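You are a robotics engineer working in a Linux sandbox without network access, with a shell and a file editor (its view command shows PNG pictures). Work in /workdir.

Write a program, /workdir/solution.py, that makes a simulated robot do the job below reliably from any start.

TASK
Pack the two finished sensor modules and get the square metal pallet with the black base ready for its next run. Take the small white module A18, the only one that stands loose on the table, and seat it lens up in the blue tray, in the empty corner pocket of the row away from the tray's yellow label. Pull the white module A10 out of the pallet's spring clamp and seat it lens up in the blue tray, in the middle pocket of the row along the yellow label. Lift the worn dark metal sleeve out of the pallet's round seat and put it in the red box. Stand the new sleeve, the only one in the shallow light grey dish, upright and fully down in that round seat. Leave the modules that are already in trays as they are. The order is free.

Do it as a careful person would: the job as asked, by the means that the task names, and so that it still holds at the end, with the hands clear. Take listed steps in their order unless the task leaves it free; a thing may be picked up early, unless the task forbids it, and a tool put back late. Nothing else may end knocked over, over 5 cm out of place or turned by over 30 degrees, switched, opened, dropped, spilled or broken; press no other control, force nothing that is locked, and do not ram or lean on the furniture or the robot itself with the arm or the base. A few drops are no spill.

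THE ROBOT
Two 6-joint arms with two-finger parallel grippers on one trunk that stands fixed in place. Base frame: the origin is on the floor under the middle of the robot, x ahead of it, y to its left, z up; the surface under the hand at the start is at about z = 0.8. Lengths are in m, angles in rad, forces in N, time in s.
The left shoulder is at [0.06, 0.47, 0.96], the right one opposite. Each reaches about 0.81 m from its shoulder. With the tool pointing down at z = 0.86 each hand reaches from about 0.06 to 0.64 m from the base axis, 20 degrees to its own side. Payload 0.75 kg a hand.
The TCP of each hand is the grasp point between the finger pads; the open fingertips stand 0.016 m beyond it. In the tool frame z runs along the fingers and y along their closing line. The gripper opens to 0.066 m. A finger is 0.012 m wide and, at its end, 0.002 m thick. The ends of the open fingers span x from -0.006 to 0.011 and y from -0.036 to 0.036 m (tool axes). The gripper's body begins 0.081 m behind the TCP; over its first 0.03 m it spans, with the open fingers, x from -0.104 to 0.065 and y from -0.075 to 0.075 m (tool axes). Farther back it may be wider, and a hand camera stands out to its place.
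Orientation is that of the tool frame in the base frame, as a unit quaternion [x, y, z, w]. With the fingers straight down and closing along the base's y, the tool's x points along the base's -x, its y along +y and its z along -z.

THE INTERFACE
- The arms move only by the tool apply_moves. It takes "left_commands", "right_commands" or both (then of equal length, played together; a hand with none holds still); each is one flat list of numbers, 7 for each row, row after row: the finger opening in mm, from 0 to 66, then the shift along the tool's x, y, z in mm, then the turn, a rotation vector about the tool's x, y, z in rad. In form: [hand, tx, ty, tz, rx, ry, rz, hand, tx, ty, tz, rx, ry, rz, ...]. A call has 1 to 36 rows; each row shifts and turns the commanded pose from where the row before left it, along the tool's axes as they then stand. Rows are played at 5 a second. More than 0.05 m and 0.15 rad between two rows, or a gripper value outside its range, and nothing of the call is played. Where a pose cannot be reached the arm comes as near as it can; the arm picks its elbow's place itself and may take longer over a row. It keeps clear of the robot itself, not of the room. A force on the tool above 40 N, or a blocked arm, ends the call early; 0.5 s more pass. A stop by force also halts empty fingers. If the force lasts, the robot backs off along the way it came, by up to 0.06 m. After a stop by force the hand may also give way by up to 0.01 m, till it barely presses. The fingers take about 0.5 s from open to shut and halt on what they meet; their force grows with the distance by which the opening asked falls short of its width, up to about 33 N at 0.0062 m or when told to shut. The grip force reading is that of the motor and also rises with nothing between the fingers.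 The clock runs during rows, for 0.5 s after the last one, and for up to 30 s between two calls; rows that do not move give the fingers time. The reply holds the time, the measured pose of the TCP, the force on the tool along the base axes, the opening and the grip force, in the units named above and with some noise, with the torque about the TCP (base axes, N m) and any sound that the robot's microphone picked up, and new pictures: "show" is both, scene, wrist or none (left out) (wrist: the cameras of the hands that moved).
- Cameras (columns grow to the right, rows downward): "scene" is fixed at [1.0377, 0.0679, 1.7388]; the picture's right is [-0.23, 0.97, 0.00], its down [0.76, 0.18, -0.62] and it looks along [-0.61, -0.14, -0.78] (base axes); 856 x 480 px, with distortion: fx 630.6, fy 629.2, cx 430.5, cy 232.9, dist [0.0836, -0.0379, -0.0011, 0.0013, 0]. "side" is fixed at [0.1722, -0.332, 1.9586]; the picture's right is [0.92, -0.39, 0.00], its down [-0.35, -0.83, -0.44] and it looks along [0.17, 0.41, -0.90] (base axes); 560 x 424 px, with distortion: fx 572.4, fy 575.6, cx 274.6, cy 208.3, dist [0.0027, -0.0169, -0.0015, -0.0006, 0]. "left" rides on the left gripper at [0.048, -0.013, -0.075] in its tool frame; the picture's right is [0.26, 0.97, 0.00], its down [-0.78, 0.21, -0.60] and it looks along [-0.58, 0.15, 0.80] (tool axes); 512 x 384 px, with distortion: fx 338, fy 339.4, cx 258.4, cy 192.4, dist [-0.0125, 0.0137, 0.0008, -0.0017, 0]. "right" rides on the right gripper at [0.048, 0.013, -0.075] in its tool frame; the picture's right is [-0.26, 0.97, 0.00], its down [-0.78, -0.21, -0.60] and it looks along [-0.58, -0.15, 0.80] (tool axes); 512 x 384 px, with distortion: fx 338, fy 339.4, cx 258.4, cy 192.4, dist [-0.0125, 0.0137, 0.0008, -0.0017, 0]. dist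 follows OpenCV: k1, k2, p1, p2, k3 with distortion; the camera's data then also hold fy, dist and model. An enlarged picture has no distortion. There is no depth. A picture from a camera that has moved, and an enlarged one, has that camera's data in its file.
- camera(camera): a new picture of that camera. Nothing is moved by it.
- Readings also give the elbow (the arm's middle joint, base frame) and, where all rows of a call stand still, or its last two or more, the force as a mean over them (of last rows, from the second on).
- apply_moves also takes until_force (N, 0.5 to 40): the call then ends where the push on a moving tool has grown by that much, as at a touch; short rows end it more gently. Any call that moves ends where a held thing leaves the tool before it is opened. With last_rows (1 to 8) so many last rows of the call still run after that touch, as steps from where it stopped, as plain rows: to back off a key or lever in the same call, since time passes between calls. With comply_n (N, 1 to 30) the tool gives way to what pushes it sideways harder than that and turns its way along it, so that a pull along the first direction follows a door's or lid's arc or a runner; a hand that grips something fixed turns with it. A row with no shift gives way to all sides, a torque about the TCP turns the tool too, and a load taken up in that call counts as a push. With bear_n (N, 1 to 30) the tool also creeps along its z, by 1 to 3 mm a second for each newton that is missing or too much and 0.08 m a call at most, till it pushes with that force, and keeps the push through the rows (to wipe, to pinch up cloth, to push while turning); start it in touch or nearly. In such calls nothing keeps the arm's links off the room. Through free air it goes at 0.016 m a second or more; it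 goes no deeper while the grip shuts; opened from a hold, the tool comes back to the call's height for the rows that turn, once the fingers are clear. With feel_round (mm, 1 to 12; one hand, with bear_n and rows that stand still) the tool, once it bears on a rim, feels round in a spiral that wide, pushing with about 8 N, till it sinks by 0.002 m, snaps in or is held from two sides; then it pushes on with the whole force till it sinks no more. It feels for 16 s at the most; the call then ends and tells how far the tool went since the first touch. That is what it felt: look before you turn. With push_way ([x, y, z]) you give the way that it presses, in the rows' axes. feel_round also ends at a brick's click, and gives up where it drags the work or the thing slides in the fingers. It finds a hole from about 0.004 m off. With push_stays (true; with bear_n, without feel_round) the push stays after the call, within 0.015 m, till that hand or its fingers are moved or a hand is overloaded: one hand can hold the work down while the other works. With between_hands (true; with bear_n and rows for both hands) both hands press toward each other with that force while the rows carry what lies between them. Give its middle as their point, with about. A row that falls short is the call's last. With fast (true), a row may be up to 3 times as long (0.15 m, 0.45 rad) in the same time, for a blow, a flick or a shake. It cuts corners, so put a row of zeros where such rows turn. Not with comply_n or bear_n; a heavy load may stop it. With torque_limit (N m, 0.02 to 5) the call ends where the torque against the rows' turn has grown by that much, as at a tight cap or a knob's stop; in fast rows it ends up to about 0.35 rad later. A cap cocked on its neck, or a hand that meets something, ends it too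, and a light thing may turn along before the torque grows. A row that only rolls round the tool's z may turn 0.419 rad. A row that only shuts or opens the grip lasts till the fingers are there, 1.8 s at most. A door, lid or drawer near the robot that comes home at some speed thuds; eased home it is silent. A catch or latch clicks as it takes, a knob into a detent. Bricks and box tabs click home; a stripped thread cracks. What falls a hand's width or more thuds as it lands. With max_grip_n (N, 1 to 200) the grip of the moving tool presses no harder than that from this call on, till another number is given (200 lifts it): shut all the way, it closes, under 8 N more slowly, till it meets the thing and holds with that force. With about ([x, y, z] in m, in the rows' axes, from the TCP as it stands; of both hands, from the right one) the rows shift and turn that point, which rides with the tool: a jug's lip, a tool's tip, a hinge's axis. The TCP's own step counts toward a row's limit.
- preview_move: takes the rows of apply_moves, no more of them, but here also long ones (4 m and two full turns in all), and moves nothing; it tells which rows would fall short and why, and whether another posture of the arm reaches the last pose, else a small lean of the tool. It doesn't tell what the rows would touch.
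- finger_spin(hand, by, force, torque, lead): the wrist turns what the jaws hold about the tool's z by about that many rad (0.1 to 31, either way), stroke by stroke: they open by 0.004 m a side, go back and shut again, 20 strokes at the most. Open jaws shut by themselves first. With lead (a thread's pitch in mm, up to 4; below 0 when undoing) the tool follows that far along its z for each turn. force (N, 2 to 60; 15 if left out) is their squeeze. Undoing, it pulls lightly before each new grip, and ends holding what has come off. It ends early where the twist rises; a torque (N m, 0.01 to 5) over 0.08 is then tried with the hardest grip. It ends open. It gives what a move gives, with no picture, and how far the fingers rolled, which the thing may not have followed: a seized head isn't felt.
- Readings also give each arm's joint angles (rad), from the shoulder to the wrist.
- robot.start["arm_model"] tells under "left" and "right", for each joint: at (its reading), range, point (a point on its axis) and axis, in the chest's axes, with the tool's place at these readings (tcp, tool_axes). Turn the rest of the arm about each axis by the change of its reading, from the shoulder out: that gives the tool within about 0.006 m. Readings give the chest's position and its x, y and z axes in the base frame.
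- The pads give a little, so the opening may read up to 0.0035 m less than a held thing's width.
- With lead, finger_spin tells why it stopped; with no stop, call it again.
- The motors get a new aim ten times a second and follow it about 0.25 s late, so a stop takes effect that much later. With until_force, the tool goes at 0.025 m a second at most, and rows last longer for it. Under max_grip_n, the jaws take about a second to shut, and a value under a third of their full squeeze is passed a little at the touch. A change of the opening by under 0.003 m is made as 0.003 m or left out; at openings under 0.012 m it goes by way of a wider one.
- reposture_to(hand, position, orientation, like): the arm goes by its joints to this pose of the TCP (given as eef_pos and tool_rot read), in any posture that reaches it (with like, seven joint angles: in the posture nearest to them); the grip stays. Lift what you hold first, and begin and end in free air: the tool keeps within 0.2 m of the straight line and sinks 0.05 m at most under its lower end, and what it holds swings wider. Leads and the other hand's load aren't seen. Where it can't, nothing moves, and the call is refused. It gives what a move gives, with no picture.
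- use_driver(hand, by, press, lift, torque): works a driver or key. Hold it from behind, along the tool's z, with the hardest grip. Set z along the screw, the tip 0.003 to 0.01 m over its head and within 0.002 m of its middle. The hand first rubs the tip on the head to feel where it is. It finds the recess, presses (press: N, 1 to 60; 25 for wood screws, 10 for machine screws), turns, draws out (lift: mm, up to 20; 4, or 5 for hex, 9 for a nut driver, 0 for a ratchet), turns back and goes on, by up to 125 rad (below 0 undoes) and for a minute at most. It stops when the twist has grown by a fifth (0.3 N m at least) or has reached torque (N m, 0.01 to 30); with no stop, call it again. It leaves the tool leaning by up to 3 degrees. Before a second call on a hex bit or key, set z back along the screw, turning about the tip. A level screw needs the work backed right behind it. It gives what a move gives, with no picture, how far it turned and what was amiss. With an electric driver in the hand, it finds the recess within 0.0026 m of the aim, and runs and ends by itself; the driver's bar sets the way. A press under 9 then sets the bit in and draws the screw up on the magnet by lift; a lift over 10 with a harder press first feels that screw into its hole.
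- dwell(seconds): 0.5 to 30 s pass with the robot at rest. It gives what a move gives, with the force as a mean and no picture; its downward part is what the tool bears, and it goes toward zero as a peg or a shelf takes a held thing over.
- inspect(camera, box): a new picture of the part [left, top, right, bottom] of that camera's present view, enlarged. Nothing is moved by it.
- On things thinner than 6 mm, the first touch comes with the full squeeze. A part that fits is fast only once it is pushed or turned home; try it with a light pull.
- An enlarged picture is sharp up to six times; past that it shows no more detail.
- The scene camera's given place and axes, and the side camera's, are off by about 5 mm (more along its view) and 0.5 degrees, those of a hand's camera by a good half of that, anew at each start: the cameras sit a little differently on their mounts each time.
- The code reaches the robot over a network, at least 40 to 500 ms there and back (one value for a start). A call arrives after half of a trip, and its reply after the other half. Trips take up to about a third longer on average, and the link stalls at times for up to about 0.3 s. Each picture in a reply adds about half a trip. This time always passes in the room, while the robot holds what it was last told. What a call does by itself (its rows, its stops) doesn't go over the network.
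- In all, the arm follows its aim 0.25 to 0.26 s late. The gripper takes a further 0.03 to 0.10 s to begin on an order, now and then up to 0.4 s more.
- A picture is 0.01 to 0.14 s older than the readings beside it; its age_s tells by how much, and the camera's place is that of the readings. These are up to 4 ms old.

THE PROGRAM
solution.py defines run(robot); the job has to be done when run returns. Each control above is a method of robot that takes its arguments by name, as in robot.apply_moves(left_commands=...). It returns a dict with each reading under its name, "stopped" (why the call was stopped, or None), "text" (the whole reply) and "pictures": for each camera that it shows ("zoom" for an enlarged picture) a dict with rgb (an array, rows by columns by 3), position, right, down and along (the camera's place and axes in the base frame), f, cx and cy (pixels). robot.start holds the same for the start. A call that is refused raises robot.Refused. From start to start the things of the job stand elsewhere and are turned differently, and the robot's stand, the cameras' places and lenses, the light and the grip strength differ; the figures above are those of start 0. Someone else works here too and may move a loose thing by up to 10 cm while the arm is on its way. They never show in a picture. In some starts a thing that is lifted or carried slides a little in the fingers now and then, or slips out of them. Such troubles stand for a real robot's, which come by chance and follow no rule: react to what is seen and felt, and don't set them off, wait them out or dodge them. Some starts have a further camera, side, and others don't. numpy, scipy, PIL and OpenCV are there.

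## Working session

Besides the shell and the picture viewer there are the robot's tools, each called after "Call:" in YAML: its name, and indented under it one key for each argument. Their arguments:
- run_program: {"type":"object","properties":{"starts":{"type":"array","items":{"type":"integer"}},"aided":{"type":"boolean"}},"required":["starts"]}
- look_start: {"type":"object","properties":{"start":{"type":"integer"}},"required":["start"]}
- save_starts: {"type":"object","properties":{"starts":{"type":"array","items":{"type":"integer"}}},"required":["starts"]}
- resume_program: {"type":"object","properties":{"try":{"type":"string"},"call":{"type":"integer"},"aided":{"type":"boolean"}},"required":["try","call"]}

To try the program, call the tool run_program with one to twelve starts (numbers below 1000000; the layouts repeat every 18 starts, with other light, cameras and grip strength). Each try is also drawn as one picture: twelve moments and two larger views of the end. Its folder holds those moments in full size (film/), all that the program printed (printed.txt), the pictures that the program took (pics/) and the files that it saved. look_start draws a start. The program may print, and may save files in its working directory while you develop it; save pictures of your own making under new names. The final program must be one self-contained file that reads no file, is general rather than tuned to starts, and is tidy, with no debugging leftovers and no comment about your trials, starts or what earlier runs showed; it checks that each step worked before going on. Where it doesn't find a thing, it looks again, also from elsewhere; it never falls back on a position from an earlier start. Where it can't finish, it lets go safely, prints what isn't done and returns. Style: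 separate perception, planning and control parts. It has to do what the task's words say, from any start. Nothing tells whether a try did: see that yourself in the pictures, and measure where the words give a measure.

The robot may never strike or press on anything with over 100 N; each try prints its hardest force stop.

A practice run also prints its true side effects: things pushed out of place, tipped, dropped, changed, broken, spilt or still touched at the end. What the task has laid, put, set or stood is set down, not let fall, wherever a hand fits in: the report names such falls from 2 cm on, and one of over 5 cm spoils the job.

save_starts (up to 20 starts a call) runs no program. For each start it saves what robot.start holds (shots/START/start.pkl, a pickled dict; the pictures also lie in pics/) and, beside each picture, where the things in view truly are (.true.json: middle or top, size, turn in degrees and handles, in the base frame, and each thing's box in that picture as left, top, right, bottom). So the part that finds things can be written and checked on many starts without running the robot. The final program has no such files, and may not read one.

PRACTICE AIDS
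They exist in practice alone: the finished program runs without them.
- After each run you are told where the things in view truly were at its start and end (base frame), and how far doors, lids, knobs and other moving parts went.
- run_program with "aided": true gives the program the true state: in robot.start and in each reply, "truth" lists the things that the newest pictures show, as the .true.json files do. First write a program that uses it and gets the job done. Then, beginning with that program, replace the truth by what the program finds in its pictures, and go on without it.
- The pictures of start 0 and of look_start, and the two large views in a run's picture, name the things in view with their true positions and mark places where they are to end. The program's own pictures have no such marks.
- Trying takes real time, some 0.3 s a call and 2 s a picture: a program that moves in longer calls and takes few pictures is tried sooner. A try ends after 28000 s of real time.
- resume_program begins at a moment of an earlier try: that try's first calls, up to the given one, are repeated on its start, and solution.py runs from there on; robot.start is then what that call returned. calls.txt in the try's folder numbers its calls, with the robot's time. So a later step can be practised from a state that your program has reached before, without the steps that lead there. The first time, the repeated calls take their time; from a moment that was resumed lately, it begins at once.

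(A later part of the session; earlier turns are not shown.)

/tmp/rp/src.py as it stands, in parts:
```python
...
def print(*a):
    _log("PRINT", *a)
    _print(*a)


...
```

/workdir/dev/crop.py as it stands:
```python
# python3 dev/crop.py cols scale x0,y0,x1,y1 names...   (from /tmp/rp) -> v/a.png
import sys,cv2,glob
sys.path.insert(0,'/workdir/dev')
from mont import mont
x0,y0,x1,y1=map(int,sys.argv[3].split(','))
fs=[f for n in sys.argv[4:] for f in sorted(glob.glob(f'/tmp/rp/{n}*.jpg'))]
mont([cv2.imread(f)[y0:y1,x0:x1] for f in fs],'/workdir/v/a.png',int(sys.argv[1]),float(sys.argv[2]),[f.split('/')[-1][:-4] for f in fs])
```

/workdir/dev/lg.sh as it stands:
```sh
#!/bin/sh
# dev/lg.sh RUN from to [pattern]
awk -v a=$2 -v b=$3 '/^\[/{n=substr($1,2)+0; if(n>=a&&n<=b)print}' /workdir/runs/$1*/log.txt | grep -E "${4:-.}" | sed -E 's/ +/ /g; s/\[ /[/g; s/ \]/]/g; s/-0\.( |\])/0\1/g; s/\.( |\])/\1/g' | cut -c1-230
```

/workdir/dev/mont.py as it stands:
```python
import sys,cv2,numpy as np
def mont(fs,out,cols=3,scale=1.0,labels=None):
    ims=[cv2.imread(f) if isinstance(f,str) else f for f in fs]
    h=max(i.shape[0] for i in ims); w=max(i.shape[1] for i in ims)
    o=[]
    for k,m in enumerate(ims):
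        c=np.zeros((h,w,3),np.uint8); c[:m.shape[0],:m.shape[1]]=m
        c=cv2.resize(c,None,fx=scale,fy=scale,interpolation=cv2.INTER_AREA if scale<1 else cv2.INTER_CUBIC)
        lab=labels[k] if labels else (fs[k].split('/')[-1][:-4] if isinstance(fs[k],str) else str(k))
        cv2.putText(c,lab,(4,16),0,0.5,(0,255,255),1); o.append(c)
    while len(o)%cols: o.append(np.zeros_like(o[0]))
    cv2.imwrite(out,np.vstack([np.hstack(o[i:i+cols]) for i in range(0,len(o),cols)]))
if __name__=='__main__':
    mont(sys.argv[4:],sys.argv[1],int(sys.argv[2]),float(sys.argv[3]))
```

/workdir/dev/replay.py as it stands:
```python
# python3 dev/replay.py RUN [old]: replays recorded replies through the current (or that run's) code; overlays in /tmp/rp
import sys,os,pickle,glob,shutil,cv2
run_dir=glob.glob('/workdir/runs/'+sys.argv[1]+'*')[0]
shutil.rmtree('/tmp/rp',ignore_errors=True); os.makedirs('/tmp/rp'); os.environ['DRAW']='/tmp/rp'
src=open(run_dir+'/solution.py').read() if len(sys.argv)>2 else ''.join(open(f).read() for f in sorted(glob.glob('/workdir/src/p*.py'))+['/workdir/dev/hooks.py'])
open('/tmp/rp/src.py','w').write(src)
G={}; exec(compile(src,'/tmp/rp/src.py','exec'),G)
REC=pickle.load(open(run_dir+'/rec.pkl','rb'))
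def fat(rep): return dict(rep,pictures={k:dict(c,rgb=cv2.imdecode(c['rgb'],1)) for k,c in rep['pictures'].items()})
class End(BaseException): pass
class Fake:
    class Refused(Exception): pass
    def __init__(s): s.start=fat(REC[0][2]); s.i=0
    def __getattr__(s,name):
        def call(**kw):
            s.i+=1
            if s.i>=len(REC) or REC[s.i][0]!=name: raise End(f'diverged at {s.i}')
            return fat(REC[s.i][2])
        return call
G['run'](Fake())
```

View /workdir/v/a.png

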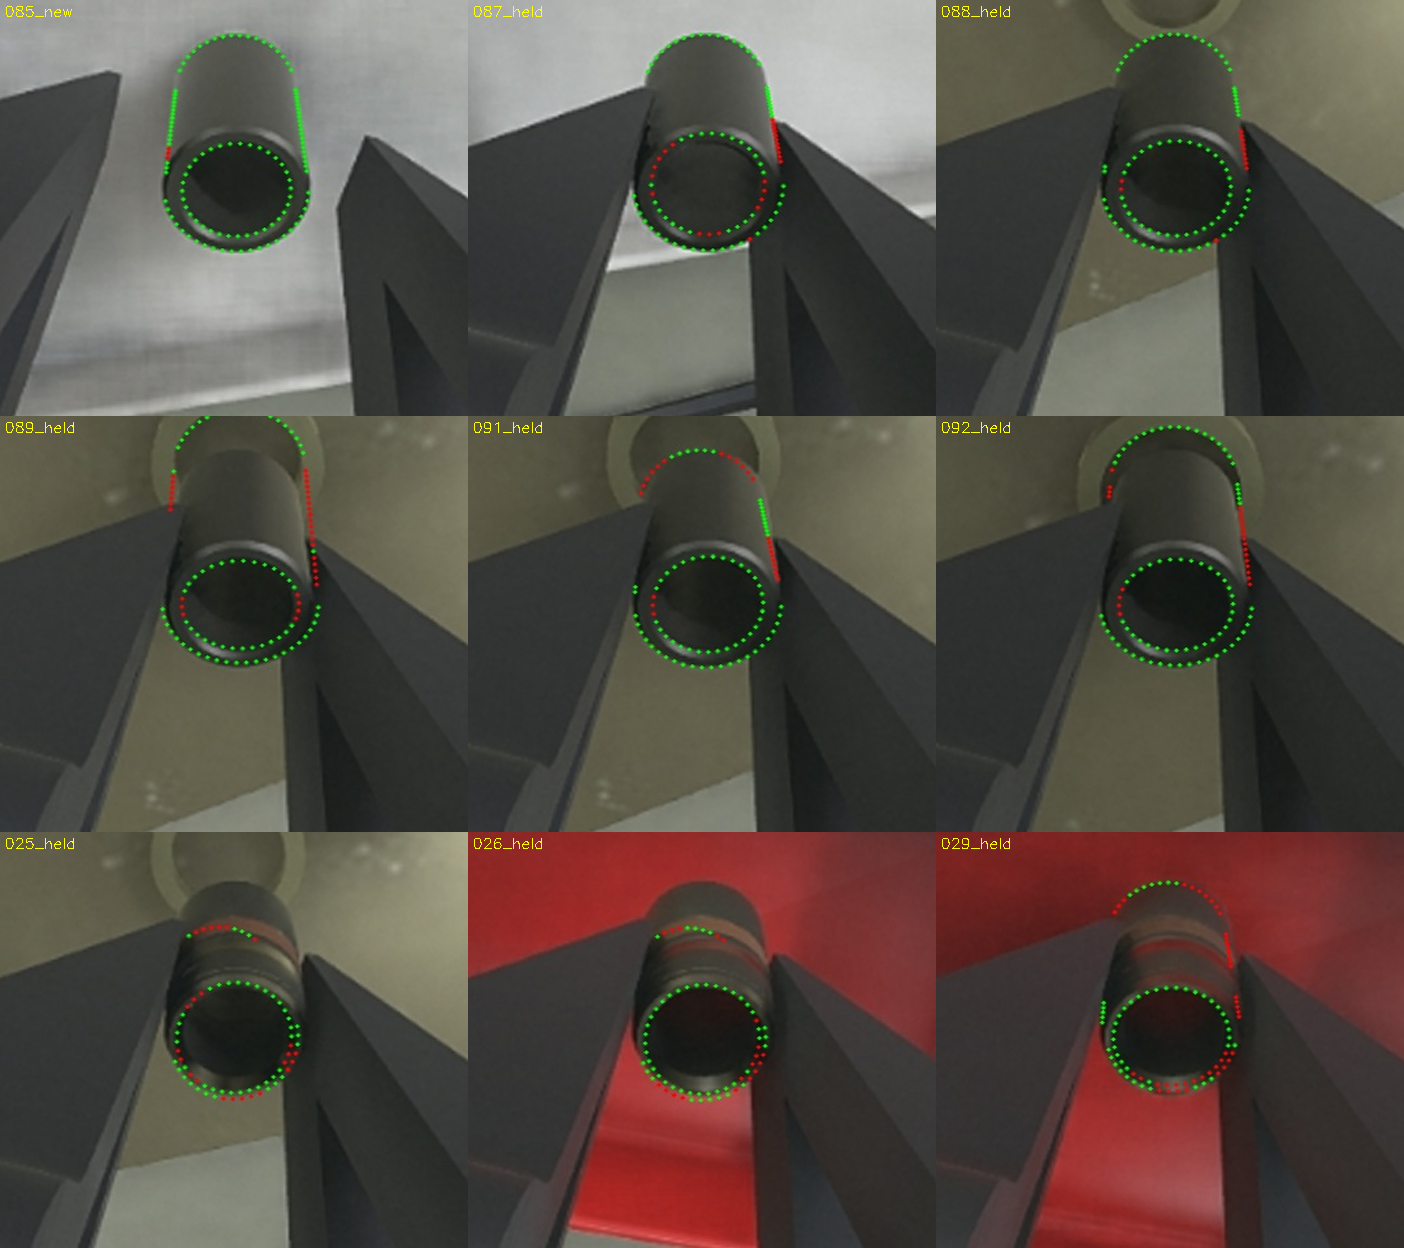

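```bash
cd /workdir; dev/lg.sh 010_start12 39 73 "held|STEER|PUT|bend|PLAN" | cut -c1-170; cp -r /tmp/rp /tmp/rp12; python3 dev/crop.py 3 0.9 260,130,760,560 041_held 045_held 047_held 049_held 065_held 071_held
```

```text
[39] bend 1.54 dq [3 -1 0 -2 1 3] miss [2.5 0.4 -0.3 -2 1.1 2.8] mm [-0.5 -0.4 0]
[39] STEER 4 miss [-0.5 -0.4 0]
[41] bend 1.49 dq [0 -51 -51 6 100 -16] miss [-0.3 1.1 -0.7 -0.2 0.9 -2.3] mm [0.1 0.1 0.2]
[41] held A10 sc 0.33 n 239 sh 0.90 inn [0.4 0.6 0.3 3.2 -0.2 -0.2]
[41] held A10 sc 0.35 n 236 sh 0.89 inn [0.6 0.7 0.7 3.8 -0.4 -0.1]
[41] PLAN A10 left w 33 tilt 13 to tray [261 -75.9 804.9] yaw 90
[43] bend 0.64 dq [-308 593 -852 371 102 2736] miss [-0.9 -7.6 5.9 0.5 -5.5 0.5] mm [0.3 0.6 -2.6]
[43] held A10 sc 0.36 n 233 sh 0.87 inn [0 0.2 -0.3 0.3 -0.1 -0.1]
[44] bend 0.70 dq [-9 9 63 12 -73 -24] miss [-2.1 -1.4 -0.1 1.5 -4.5 -1.1] mm [0.6 1.4 -0.9]
[44] held A10 sc 0.37 n 231 sh 0.87 inn [0 0 -0.2 0 -0.1 0]
[44] STEER 1 miss [0.6 1.1 -0.9]
[45] bend 0.71 dq [-2 9 14 3 -28 -7] miss [-1.6 2.9 -1.8 1.4 0.8 -4] mm [0.6 0.2 1.1]
[45] held A10 sc 0.38 n 230 sh 0.86 inn [0 0 -0.1 -0.1 -0.1 0]
[46] bend 0.71 dq [-1 2 -3 -1 0 -3] miss [-0.6 0 0.6 1.2 2.3 -0.8] mm [0.3 -0.5 0.1]
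[46] held A10 sc 0.37 n 229 sh 0.86 inn [0 0 0 0 -0.1 0]
[46] STEER 2 miss [0.3 -0.4 0.1]
[47] bend 0.72 dq [0 6 9 1 -14 -4] miss [1 1.5 5.4 -5.6 -3.5 0.5] mm [0.8 -0.9 2.7]
[47] held A10 sc 0.36 n 228 sh 0.86 inn [0 0 0 -0.1 0 0]
[48] bend 0.72 dq [2 2 5 -8 -3 1] miss [1.8 2.1 3.9 -7.8 -1 -5.7] mm [0.8 -1.2 2.7]
[48] held A10 sc 0.36 n 228 sh 0.86 inn [0 0 0 -0.1 -0.1 0]
[49] bend 0.72 dq [3 1 5 -10 -3 -4] miss [1 1.9 3.7 -5 -0.6 2.9] mm [0.7 -1.1 2.4]
[49] held A10 sc 0.37 n 225 sh 0.85 inn [0 0 0 -0.6 -0.1 0]
[49] STEER 3 miss [0.7 -1.2 2.5]
[51] bend 0.69 dq [-20 -69 -33 -5 104 5] miss [-1 -2.9 1.4 -4.3 -0.5 0.9] mm [1.3 0.4 -1]
[51] PUT A10 [-0.8 -1.4 2.3 -6.1 -2.1 -0.9] play [0.2 -18.7 -0.3 -0.3 -5.7 -2.3 3.3 16.4 5.4 1.6 3.2 1.9 -40 27.3] err [-0.6 0.2 -0.5 -1.3 -2.6 -5.2] [-0.9 1.4 1.8]
[51] PLAN A18 right w 34 tilt 10 to tray [314.9 -130 805.2] yaw 90
[53] bend 1.68 dq [873 -1296 994 -257 321 -1425] miss [-6.6 2 6.6 3.7 -1.5 0.3] mm [0.7 0.5 2.4]
[56] bend 0.86 dq [487 1173 -831 87 -454 2659] miss [-1.5 -18.1 18.7 1.6 -14.9 -3.3] mm [-0.2 0.8 -4.6]
[57] bend 0.63 dq [-19 156 -207 -8 82 0] miss [-3.3 0 3.2 3.6 -3 0.3] mm [-0.9 0.8 0.9]
[57] STEER 1 miss [-0.6 1.5 2.3]
[58] bend 0.65 dq [4 50 18 5 -61 0] miss [-1.2 -4.5 -2.3 -0.2 1.2 0.3] mm [-1.2 -0.3 -3.3]
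[59] bend 0.64 dq [0 -2 -13 -3 10 1] miss [-0.7 -2.1 5.7 0.6 -5.4 1.2] mm [-0.2 0.3 0.5]
[59] STEER 2 miss [-0.3 0.2 -0.6]
[60] bend 0.64 dq [5 25 10 -3 -39 2] miss [0 -2.5 11.3 0.2 -10.1 0.7] mm [0.4 0.5 1.8]
[61] bend 0.64 dq [1 -2 10 -3 -9 3] miss [-0.9 -1.9 6.3 3.2 -1.4 1] mm [0.7 0.8 0.8]
[62] bend 0.64 dq [-1 -4 10 4 -4 0] miss [-0.4 -3 2 1.7 2.9 0.1] mm [0.5 0.5 -1.1]
[63] bend 0.65 dq [0 -4 4 2 2 0] miss [-0.6 -4.1 6.7 1.3 -1.8 -0.4] mm [0.4 0.7 -0.4]
[63] STEER 4 miss [0.2 0.7 0.2]
[65] bend 0.58 dq [0 -32 -56 -3 87 12] miss [-0.3 -17.9 0.1 1.9 3.1 -0.4] mm [-0.7 -1.2 -10.5]
[65] held A18 sc 0.44 n 239 sh 0.88 inn [0.2 -0.3 0 -1.7 0 -0.1]
[65] held A18 sc 0.44 n 237 sh 0.88 inn [0.2 -0.4 0 -2 -0.1 -0.1]
[65] PLAN A18 right w 33 tilt 12 to tray [316.9 -128.2 805] yaw -90
[68] bend 1.62 dq [132 -611 1031 -343 -424 -4244] miss [0 1.6 2.7 -2.7 -3.4 1.8] mm [-0.1 0.5 1.3]
[68] held A18 sc 0.36 n 230 sh 0.85 inn [0 -0.1 -0.1 -0.2 -0.1 0.1]
[68] held A18 sc 0.36 n 231 sh 0.85 inn [0 -0.2 -0.2 -0.3 -0.5 0.2]
[69] bend 1.64 dq [1 46 25 -17 -81 30] miss [-1 2.9 -1.6 4.2 -1.7 -6.8] mm [0 -0.5 0.9]
[69] held A18 sc 0.41 n 228 sh 0.85 inn [0 0 -0.1 -0.1 0 0]
[69] STEER 1 miss [-0.3 -0.2 1.3]
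[70] bend 1.65 dq [-1 22 10 -5 -33 7] miss [-0.8 0.3 1.1 2.4 -0.9 0] mm [0.2 0.3 0.5]
[70] held A18 sc 0.43 n 230 sh 0.85 inn [0 0 -0.1 0 0 0]
[70] STEER 1 miss [0.1 0.2 0.5]
[71] bend 1.65 dq [-1 13 5 -2 -17 6] miss [-0.8 2 -0.9 4.8 2.8 -1.6] mm [0.5 0.4 0.8]
[71] held A18 sc 0.44 n 230 sh 0.85 inn [0 0 -0.1 0 0 0]
[71] STEER 1 miss [0.5 0.7 0.8]
[73] bend 1.63 dq [22 -106 -22 23 129 -17] miss [-1.3 -11.2 -0.9 2 -1.2 -2.8] mm [-0.9 -1.2 -4.9]
[73] PUT A18 [0 0.9 0.3 -0.4 -3.2 0.2] play [-0.3 -11.7 -3.2 0.8 -4.3 -0.4 1.2 18 5.4 0.9 2.3 2 -43.2 12] err [-0.6 0.3 -1.2 2.5 -0.1 1.1] [-2.6 -10 -2.3]
[73] PLAN new left w 15 tilt 0 to pallet [302.4 137.3 847] yaw -0
```

View /workdir/v/a.png

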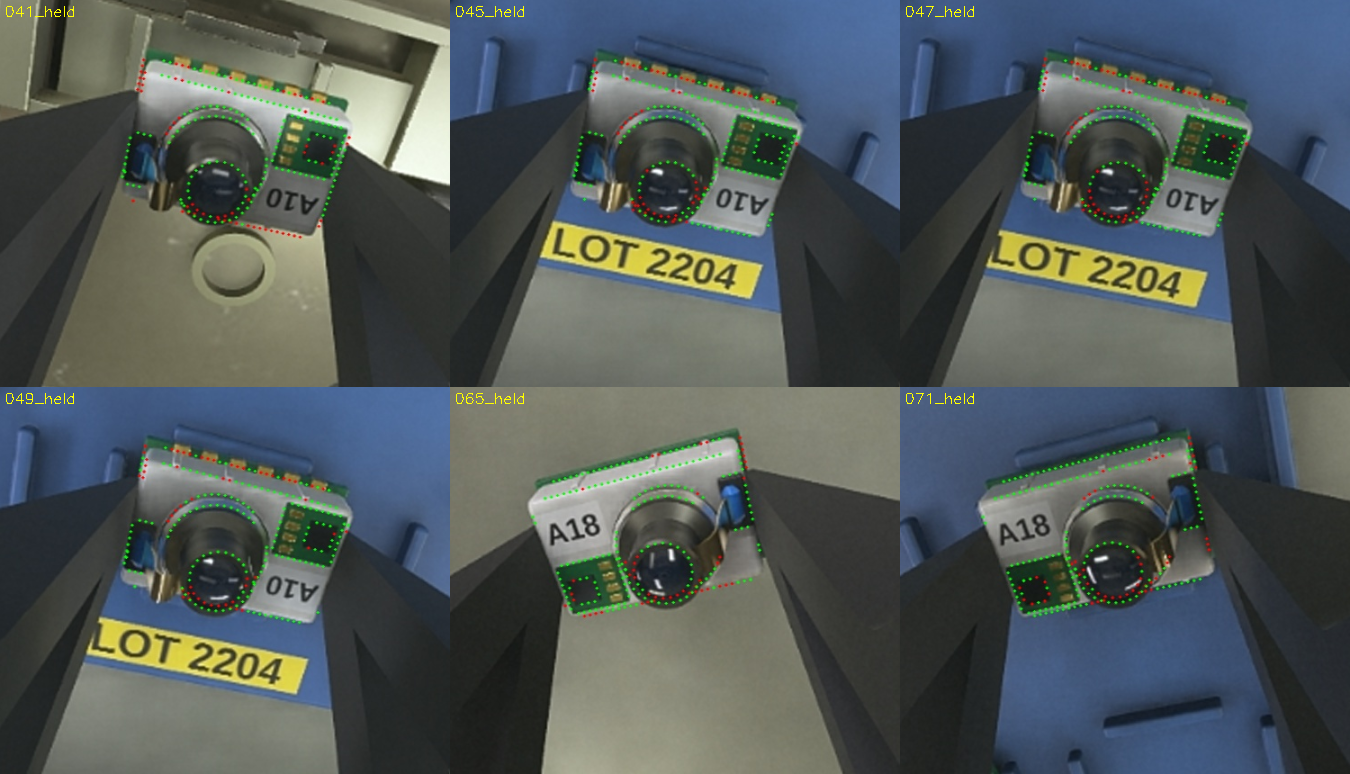

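```bash
cd /workdir; python3 dev/crop.py 2 1.4 260,0,760,400 051_A10 073_A18; dev/lg.sh 010_start12 43 51 "move|obs" | cut -c1-150
```

```text
[43] move l t=172 rows 11 open 32.8 F [2.3 -6.1 0.8]
[43] obs le tray sc 0.50 n 388 sh 0.43 inn [-3.8 1.1 -1.9 0.3 0 -0.2]
[44] move l t=176 rows 9 open 32.8 F [-4.7 20 -1.2]
[44] obs le tray sc 0.50 n 335 sh 0.35 inn [-0.1 0.4 -0.3 0.1 0 0]
[45] move l t=179 rows 7 open 32.8 F [-7.3 24.1 -1.1]
[45] obs le tray sc 0.51 n 313 sh 0.33 inn [0 -0.4 0.4 0 0 0]
[46] move l t=182 rows 7 open 32.8 F [-3.1 9.2 -0.1]
[46] obs le tray sc 0.51 n 301 sh 0.31 inn [0 -0.2 0 0 0 0]
[47] move l t=185 rows 7 open 32.8 F [0.1 0.4 1.5]
[47] obs le tray sc 0.44 n 285 sh 0.30 inn [0.1 0.2 -0.2 0.1 0 0]
[48] move l t=188 rows 7 open 32.8 F [-4.1 13.6 -0.1]
[48] obs le tray sc 0.43 n 285 sh 0.30 inn [0 0 0 0 0 0]
[49] move l t=190 rows 7 open 32.8 F [4.8 -18.6 6.7]
[49] obs le tray sc 0.46 n 281 sh 0.29 inn [0.1 0.1 0 0 0 0.2]
[50] move l t=192 rows 2 open 41.8 F [1.5 2.1 0.4]
[51] move l t=196 rows 12 open 41.8 F [2.9 -13.4 -0.8]
[51] obs le tray sc 0.44 n 473 sh 0.51 inn [-0.2 -0.4 0 -0.1 0 -0.1]
[51] obs le A10 sc 0.41 n 281 sh 1.00 inn [0.4 -0.8 -0.3 -5.2 -2.2 -0.8]
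```

View /workdir/v/a.png

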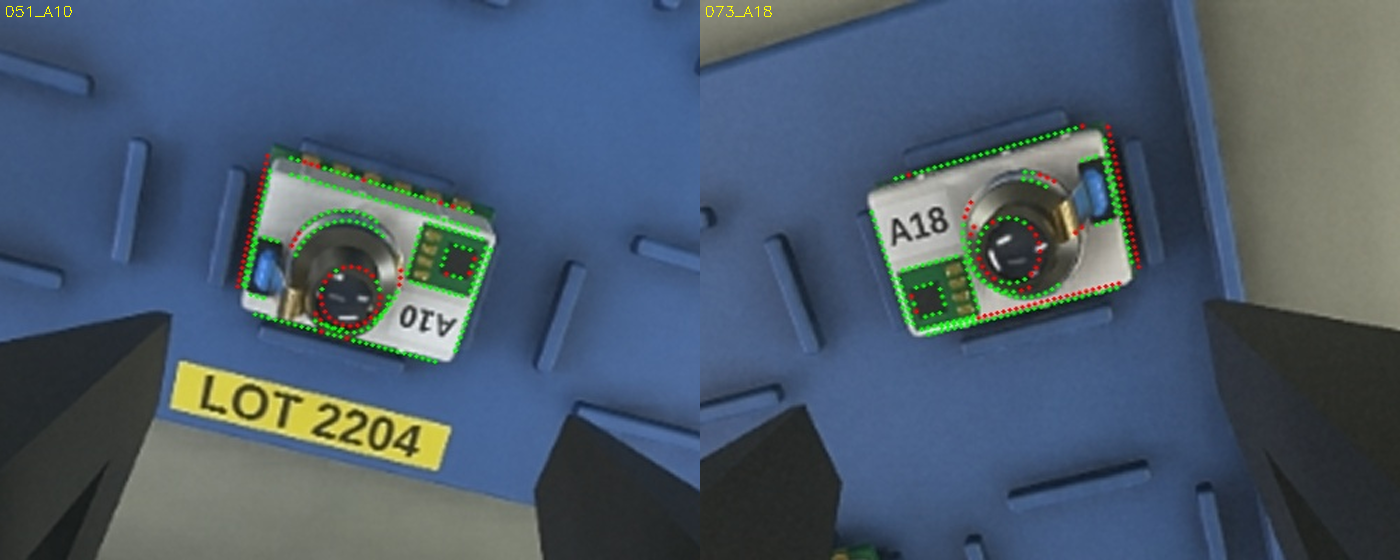

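```bash
cd /workdir; python3 dev/replay.py 010_start7 >/dev/null 2>&1; dev/lg.sh 010_start7 0 30 "search|try|obs|SURVEY|cal" | cut -c1-170; ls /tmp/rp | tr '\n' ' '; python3 dev/crop.py 3 1.4 380,50,700,400 0*_worn
```

```text
[4] search scene r113 [('0.49', 482, 126), ('0.19', 531, 123), ('0.16', 427, 382)]
[5] try sc [481.9 125.8] sc 0.56 n 700 sh 1.00
[5] obs sc pallet sc 0.56 n 700 sh 1.00 inn [0.8 -1 3.6 0.1 0 0.2]
[5] search scene r104 [('0.33', 494, -74), ('0.24', 492, -75), ('0.04', 587, -307)]
[6] try sc [493.6 -73.9] sc 0.36 n 700 sh 1.00
[7] try sc [492.4 -74.7] sc 0.31 n 700 sh 1.00
[7] search scene r68 [('0.53', 378, 398), ('0.38', 211, -151), ('0.34', 214, -368)]
[8] try sc [377.6 397.7] sc 0.49 n 268 sh 1.00
[8] obs sc box sc 0.49 n 268 sh 1.00 inn [2.9 0.5 2.6 -0.2 -0.5 -0.2]
[8] search scene r68 [('0.43', 679, 178), ('0.13', 521, -237), ('0.08', 334, -269)]
[9] try sc [678.6 177.8] sc 0.68 n 264 sh 1.00
[9] obs sc dish sc 0.68 n 264 sh 1.00 inn [-0.2 -0.2 -1.1 0 0.2 -0.1]
[9] search scene r135 [('0.62', 599, -162), ('0.62', 598, -162), ('0.38', 598, -162)]
[10] try sc [598.5 -161.6] sc 0.64 n 280 sh 0.57
[10] obs sc post sc 0.64 n 280 sh 0.57 inn [-0.6 0 2.6 -0.3 -0.2 0]
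[11] search scene r7 [('0.80', 680, 179), ('0.11', 691, 170), ('0.02', 713, 224)]
[11] obs sc new sc 0.80 n 116 sh 1.00 inn [-0.5 0.3 0 0 0 0]
[12] search scene r20 [('0.48', 601, 27), ('0.14', 598, 21), ('0.05', 596, 26)]
[12] obs sc A18 sc 0.48 n 314 sh 1.00 inn [-0.1 1.2 -0.1 0 0 0]
[13] obs si pallet sc 0.59 n 700 sh 1.00 inn [-1.5 -4 -1.4 -0.2 0.2 -0.4]
[13] obs si box sc 0.33 n 241 sh 1.00 inn [-1.2 0.1 1.5 0 0.1 0]
[13] obs si dish sc 0.05 n 198 sh 1.00 inn [0 0 0 0 0 0]
[13] obs si post sc 0.56 n 185 sh 1.00 inn [1.9 0.3 1.9 0 0 0.1]
[13] search side r104 [('0.28', 497, -74), ('0.17', 497, -74), ('0.15', 232, 40)]
[14] try si [496.6 -74.2] sc 0.21 n 700 sh 1.00
[15] try si [496.6 -74.1] sc 0.17 n 700 sh 1.00
[16] cal left 0.73 [2.3 -0.5 -2.5 0 0.1 0]
[16] obs le pallet sc 0.46 n 700 sh 1.00 inn [2.6 19.5 -12.7 0.7 1.5 1.2]
[16] obs le box sc 0.71 n 268 sh 1.00 inn [4.8 1.8 4.4 -0.6 0 0.5]
[16] obs le dish sc 0.05 n 264 sh 1.00 inn [0.1 -0.3 0.4 -0.1 0 0]
[16] obs le post sc 0.54 n 294 sh 0.64 inn [-0.2 -0.3 1.9 -0.2 0 -0.1]
[16] search left r104 [('0.52', 496, -73), ('0.34', 495, -71), ('0.02', 315, 482)]
[17] try le [496 -72.7] sc 0.54 n 700 sh 0.93
[17] obs le tray sc 0.54 n 700 sh 0.93 inn [-0.7 -1 -1.6 0.2 0.1 -0.1]
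[18] obs le tray sc 0.54 n 700 sh 0.93 inn [0.3 -0.5 -0.5 0 0 0]
[19] cal right 0.79 [2.1 -0.6 -4.5 0 0 0.1]
[19] obs ri pallet sc 0.39 n 518 sh 0.68 inn [-14.7 -13.9 -26.1 -3.4 -1.2 2.8]
[19] obs ri tray sc 0.58 n 265 sh 1.00 inn [3.1 5.6 -3.3 -0.3 -0.5 -0.1]
[19] obs ri dish sc 0.01 n 264 sh 1.00 inn [0 0 0 0 0 0]
[19] obs ri post sc 0.55 n 378 sh 0.76 inn [0.6 0.1 1.4 0.1 0 0.3]
[19] SURVEY {'pallet': (485, 129, 0), 'box': (380, 404, 142), 'dish': (681, 184, 94), 'post': (597, -155, 0), 'new': (682, 184, 0), 'A18': (604, 32, -109), 'tray': (494, 
[21] obs le pallet sc 0.60 n 271 sh 0.39 inn [1.3 -0.6 2.8 -0.1 -0.4 -0.2]
[21] obs le tray sc 0.37 n 131 sh 0.15 inn [0.4 0.2 -0.4 0.1 0.1 0.1]
[21] obs le dish sc 0.58 n 70 sh 0.27 inn [-0.1 0.5 -1.1 0.2 0.1 0]
[21] obs le worn sc 0.76 n 62 sh 0.78 inn [0 -0.2 -0.2 0 0 0]
[22] obs le pallet sc 0.61 n 268 sh 0.41 inn [0 0 0.5 0.1 0.1 0]
[22] obs le worn sc 0.15 n 98 sh 0.84 inn [0 0 0 0 0 0]
[22] Traceback (most recent call last):
005_pallet.jpg 008_box.jpg 009_dish.jpg 010_post.jpg 011_new.jpg 012_A18.jpg 013_box.jpg 013_dish.jpg 013_pallet.jpg 013_post.jpg 016_box.jpg 016_dish.jpg 016_pallet.jpg 016_post.jpg 017_tray.jpg 018_tray.jpg 019_dish.jpg 019_pallet.jpg 019_post.jpg 019_tray.jpg 021_dish.jpg 021_pallet.jpg 021_tray.jpg 021_worn.jpg 022_pallet.jpg 022_worn.jpg log.txt src.py 
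```

View /workdir/v/a.png

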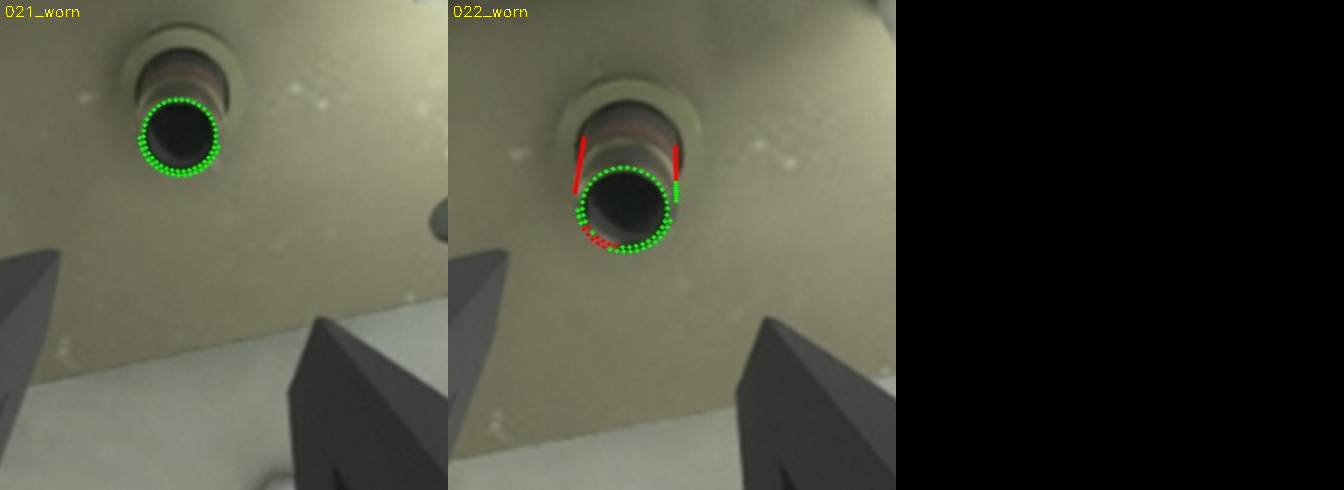

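```bash
cd /workdir; cat > /tmp/a.py <<'E'
import sys; sys.path.insert(0,'dev')
from lib import *
R=pickle.load(open('runs/010_start7/rec.pkl','rb'))
ims=[]
for i in (6,14):
    c=R[i][2]['pictures']['zoom']; ims.append(cv2.resize(cv2.imdecode(c['rgb'],1)[...,::-1],None,fx=480/cv2.imdecode(c['rgb'],1).shape[0],fy=480/cv2.imdecode(c['rgb'],1).shape[0]))
a=np.hstack(ims)
b=np.hstack([cv2.resize(cv2.imread(f'/tmp/rp/{n}.jpg'),(a.shape[1]//2,560)) for n in ('013_dish','016_dish')])
w=min(a.shape[1],b.shape[1])
cv2.imwrite('v/a.png',np.vstack([a[:,:w],b[:,:w]]))
E
python3 /tmp/a.py
```

```text
(no output)
```

View /workdir/v/a.png

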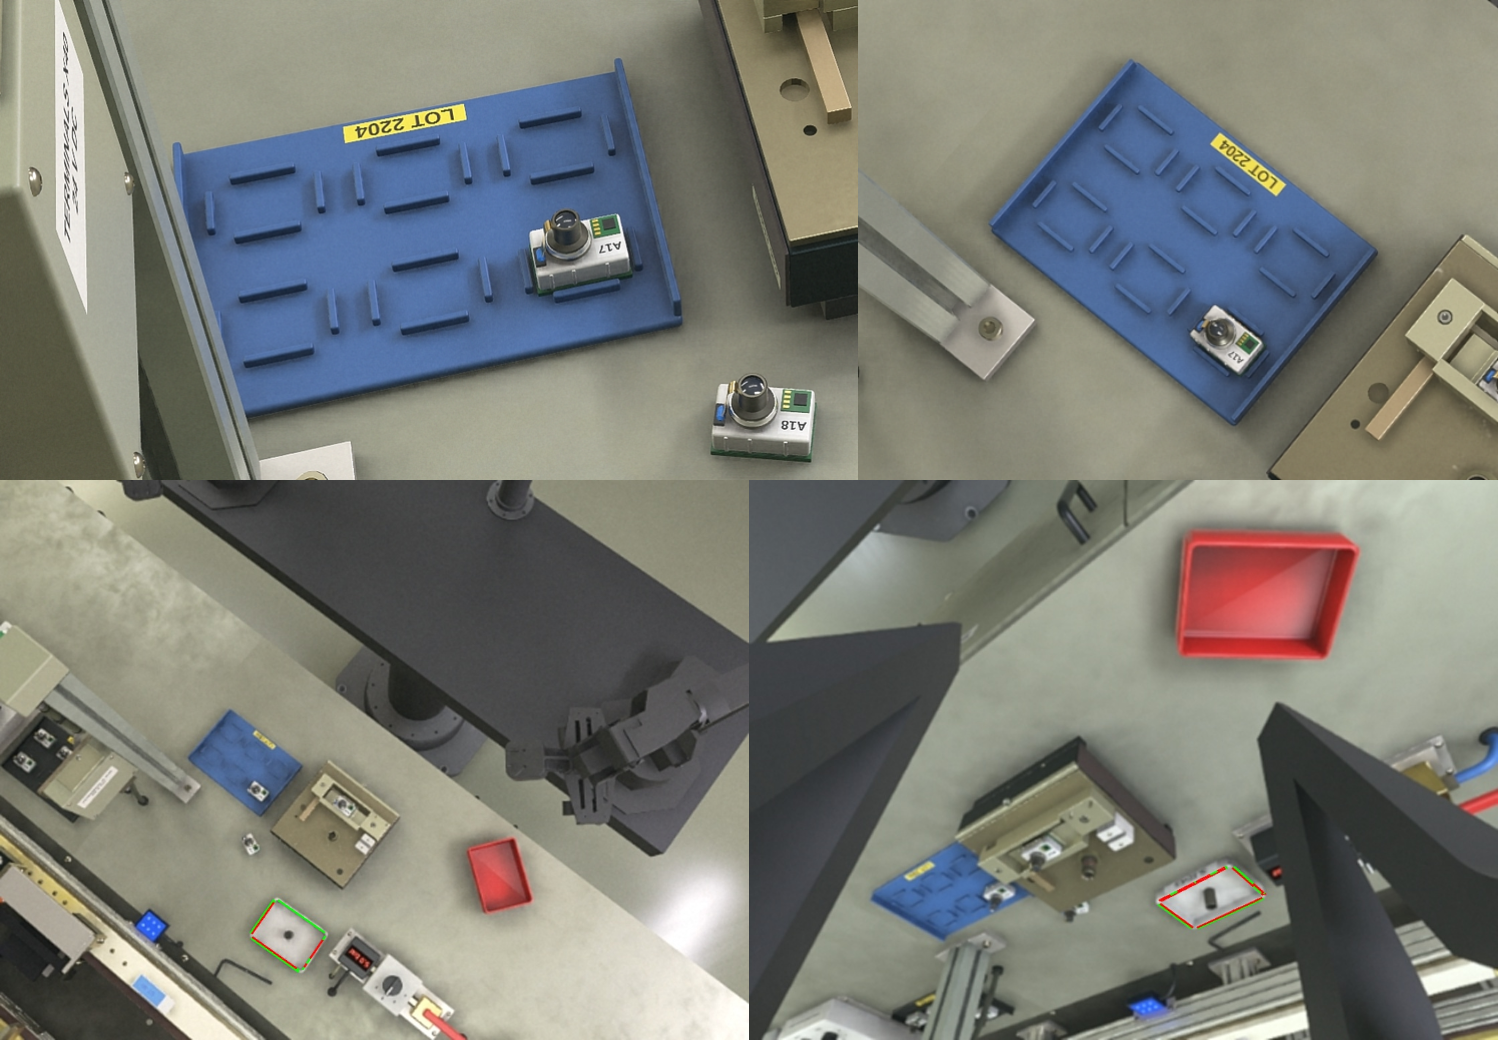

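```bash
cd /workdir; python3 - <<'E'
import pickle
R=pickle.load(open('runs/010_start12/rec.pkl','rb'))
for i in (43,):
    r=R[i][2]
    print(r.keys()); 
    for t in r['truth'] if isinstance(r['truth'],list) else r['truth'].items(): print(str(t)[:600])
print([ (i,len(R[i][2].get('truth',[]))) for i in range(15,35)])
E
ls runs/010_start12; cat runs/010_start12/printed.txt | tail -5
```

```text
dict_keys(['stopped', 'text', 'time', 'left_eef_pos', 'left_tool_rot', 'left_wrist_force', 'left_torque', 'left_opening', 'left_gripper_force', 'left_joint angles', 'left_elbow', 'right_eef_pos', 'right_tool_rot', 'right_wrist_force', 'right_torque', 'right_opening', 'right_gripper_force', 'right_joint angles', 'right_elbow', "left joints allow a turn about the tool's z of", 'chest position', 'chest axes', 'truth', 'pictures'])
{'name': 'sensor module', 'centre': [0.411, 0.008, 0.814], 'size': [0.034, 0.022, 0.027], 'yaw': 11.0, 'tilt': 0, 'foot_top_z': [0.8, 0.827]}
{'name': 'blue module tray back right pocket', 'top': [0.316, -0.124, 0.805], 'size': [0.037, 0.025], 'yaw': -90.0}
{'name': 'sensor module', 'centre': [0.266, -0.07, 0.858], 'size': [0.034, 0.022, 0.027], 'yaw': 90.0, 'tilt': 3, 'foot_top_z': [0.843, 0.872]}
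{'name': 'blue module tray front middle pocket', 'top': [0.262, -0.07, 0.805], 'size': [0.037, 0.025], 'yaw': -90.0}
{'name': 'worn lens sleeve', 'centre': [0.379, 0.356, 0.815], 'size': [0.015, 0.014, 0.023], 'yaw': -55.0, 'tilt': 0, 'foot_top_z': [0.804, 0.827]}
{'name': 'red reject box', 'centre': [0.389, 0.359, 0.817], 'size': [0.084, 0.115, 0.034], 'yaw': 4.0, 'tilt': 0, 'foot_top_z': [0.8, 0.834]}
{'name': 'lens sleeve', 'centre': [0.474, 0.185, 0.815], 'size': [0.015, 0.014, 0.023], 'yaw': -90.0, 'tilt': 0, 'foot_top_z': [0.804, 0.827]}
{'name': 'round pallet seat', 'top': [0.3, 0.142, 0.847], 'size': [0.017, 0.017], 'yaw': -90.0}
{'name': 'blue module tray', 'centre': [0.289, -0.07, 0.807], 'size': [0.17, 0.12, 0.014], 'yaw': -90.0, 'tilt': 0, 'foot_top_z': [0.8, 0.814]}
{'name': 'sensor module', 'centre': [0.316, -0.016, 0.819], 'size': [0.034, 0.022, 0.027], 'yaw': -90.0, 'tilt': 0, 'foot_top_z': [0.805, 0.832]}
{'name': 'nest jaw', 'centre': [0.259, 0.095, 0.852], 'moves': 'slides', 'axis': [-1.0, 0.0, 0.0], 'now': -0.0, 'shut_open': [0.0, 0.006]}
{'name': 'workpiece pallet', 'centre': [0.279, 0.13, 0.835], 'size': [0.16, 0.16, 0.07], 'yaw': -90.0, 'tilt': 0, 'foot_top_z': [0.8, 0.87]}
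{'name': 'sensor module', 'centre': [0.476, -0.269, 0.819], 'size': [0.034, 0.022, 0.027], 'yaw': -89.0, 'tilt': 0, 'foot_top_z': [0.805, 0.832]}
{'name': 'sensor module', 'centre': [0.477, -0.323, 0.819], 'size': [0.034, 0.022, 0.027], 'yaw': -89.0, 'tilt': 0, 'foot_top_z': [0.805, 0.832]}
{'name': 'sensor module', 'centre': [0.53, -0.267, 0.819], 'size': [0.034, 0.022, 0.027], 'yaw': -89.0, 'tilt': 0, 'foot_top_z': [0.805, 0.832]}
{'name': 'sleeve dish', 'centre': [0.474, 0.185, 0.808], 'size': [0.11, 0.08, 0.016], 'yaw': -86.0, 'tilt': 0, 'foot_top_z': [0.8, 0.816]}
[(15, 16), (16, 16), (17, 16), (18, 16), (19, 16), (20, 16), (21, 16), (22, 16), (23, 16), (24, 16), (25, 16), (26, 16), (27, 16), (28, 16), (29, 16), (30, 16), (31, 16), (32, 16), (33, 16), (34, 16)]
calls.txt
film
film.png
log.txt
pics
printed.txt
rec.pkl
solution.py
    ~~~~~~~~~~^^^^^^^^^^^^^^^^^^^^^^^^^^^^^^^^^^^^^^^^^^^^^^^^
  File "solution.py", line 1642, in check
    raise Trouble(f"{name} is not seen where it was")
<run_path>.Trouble: new is not seen where it was
```

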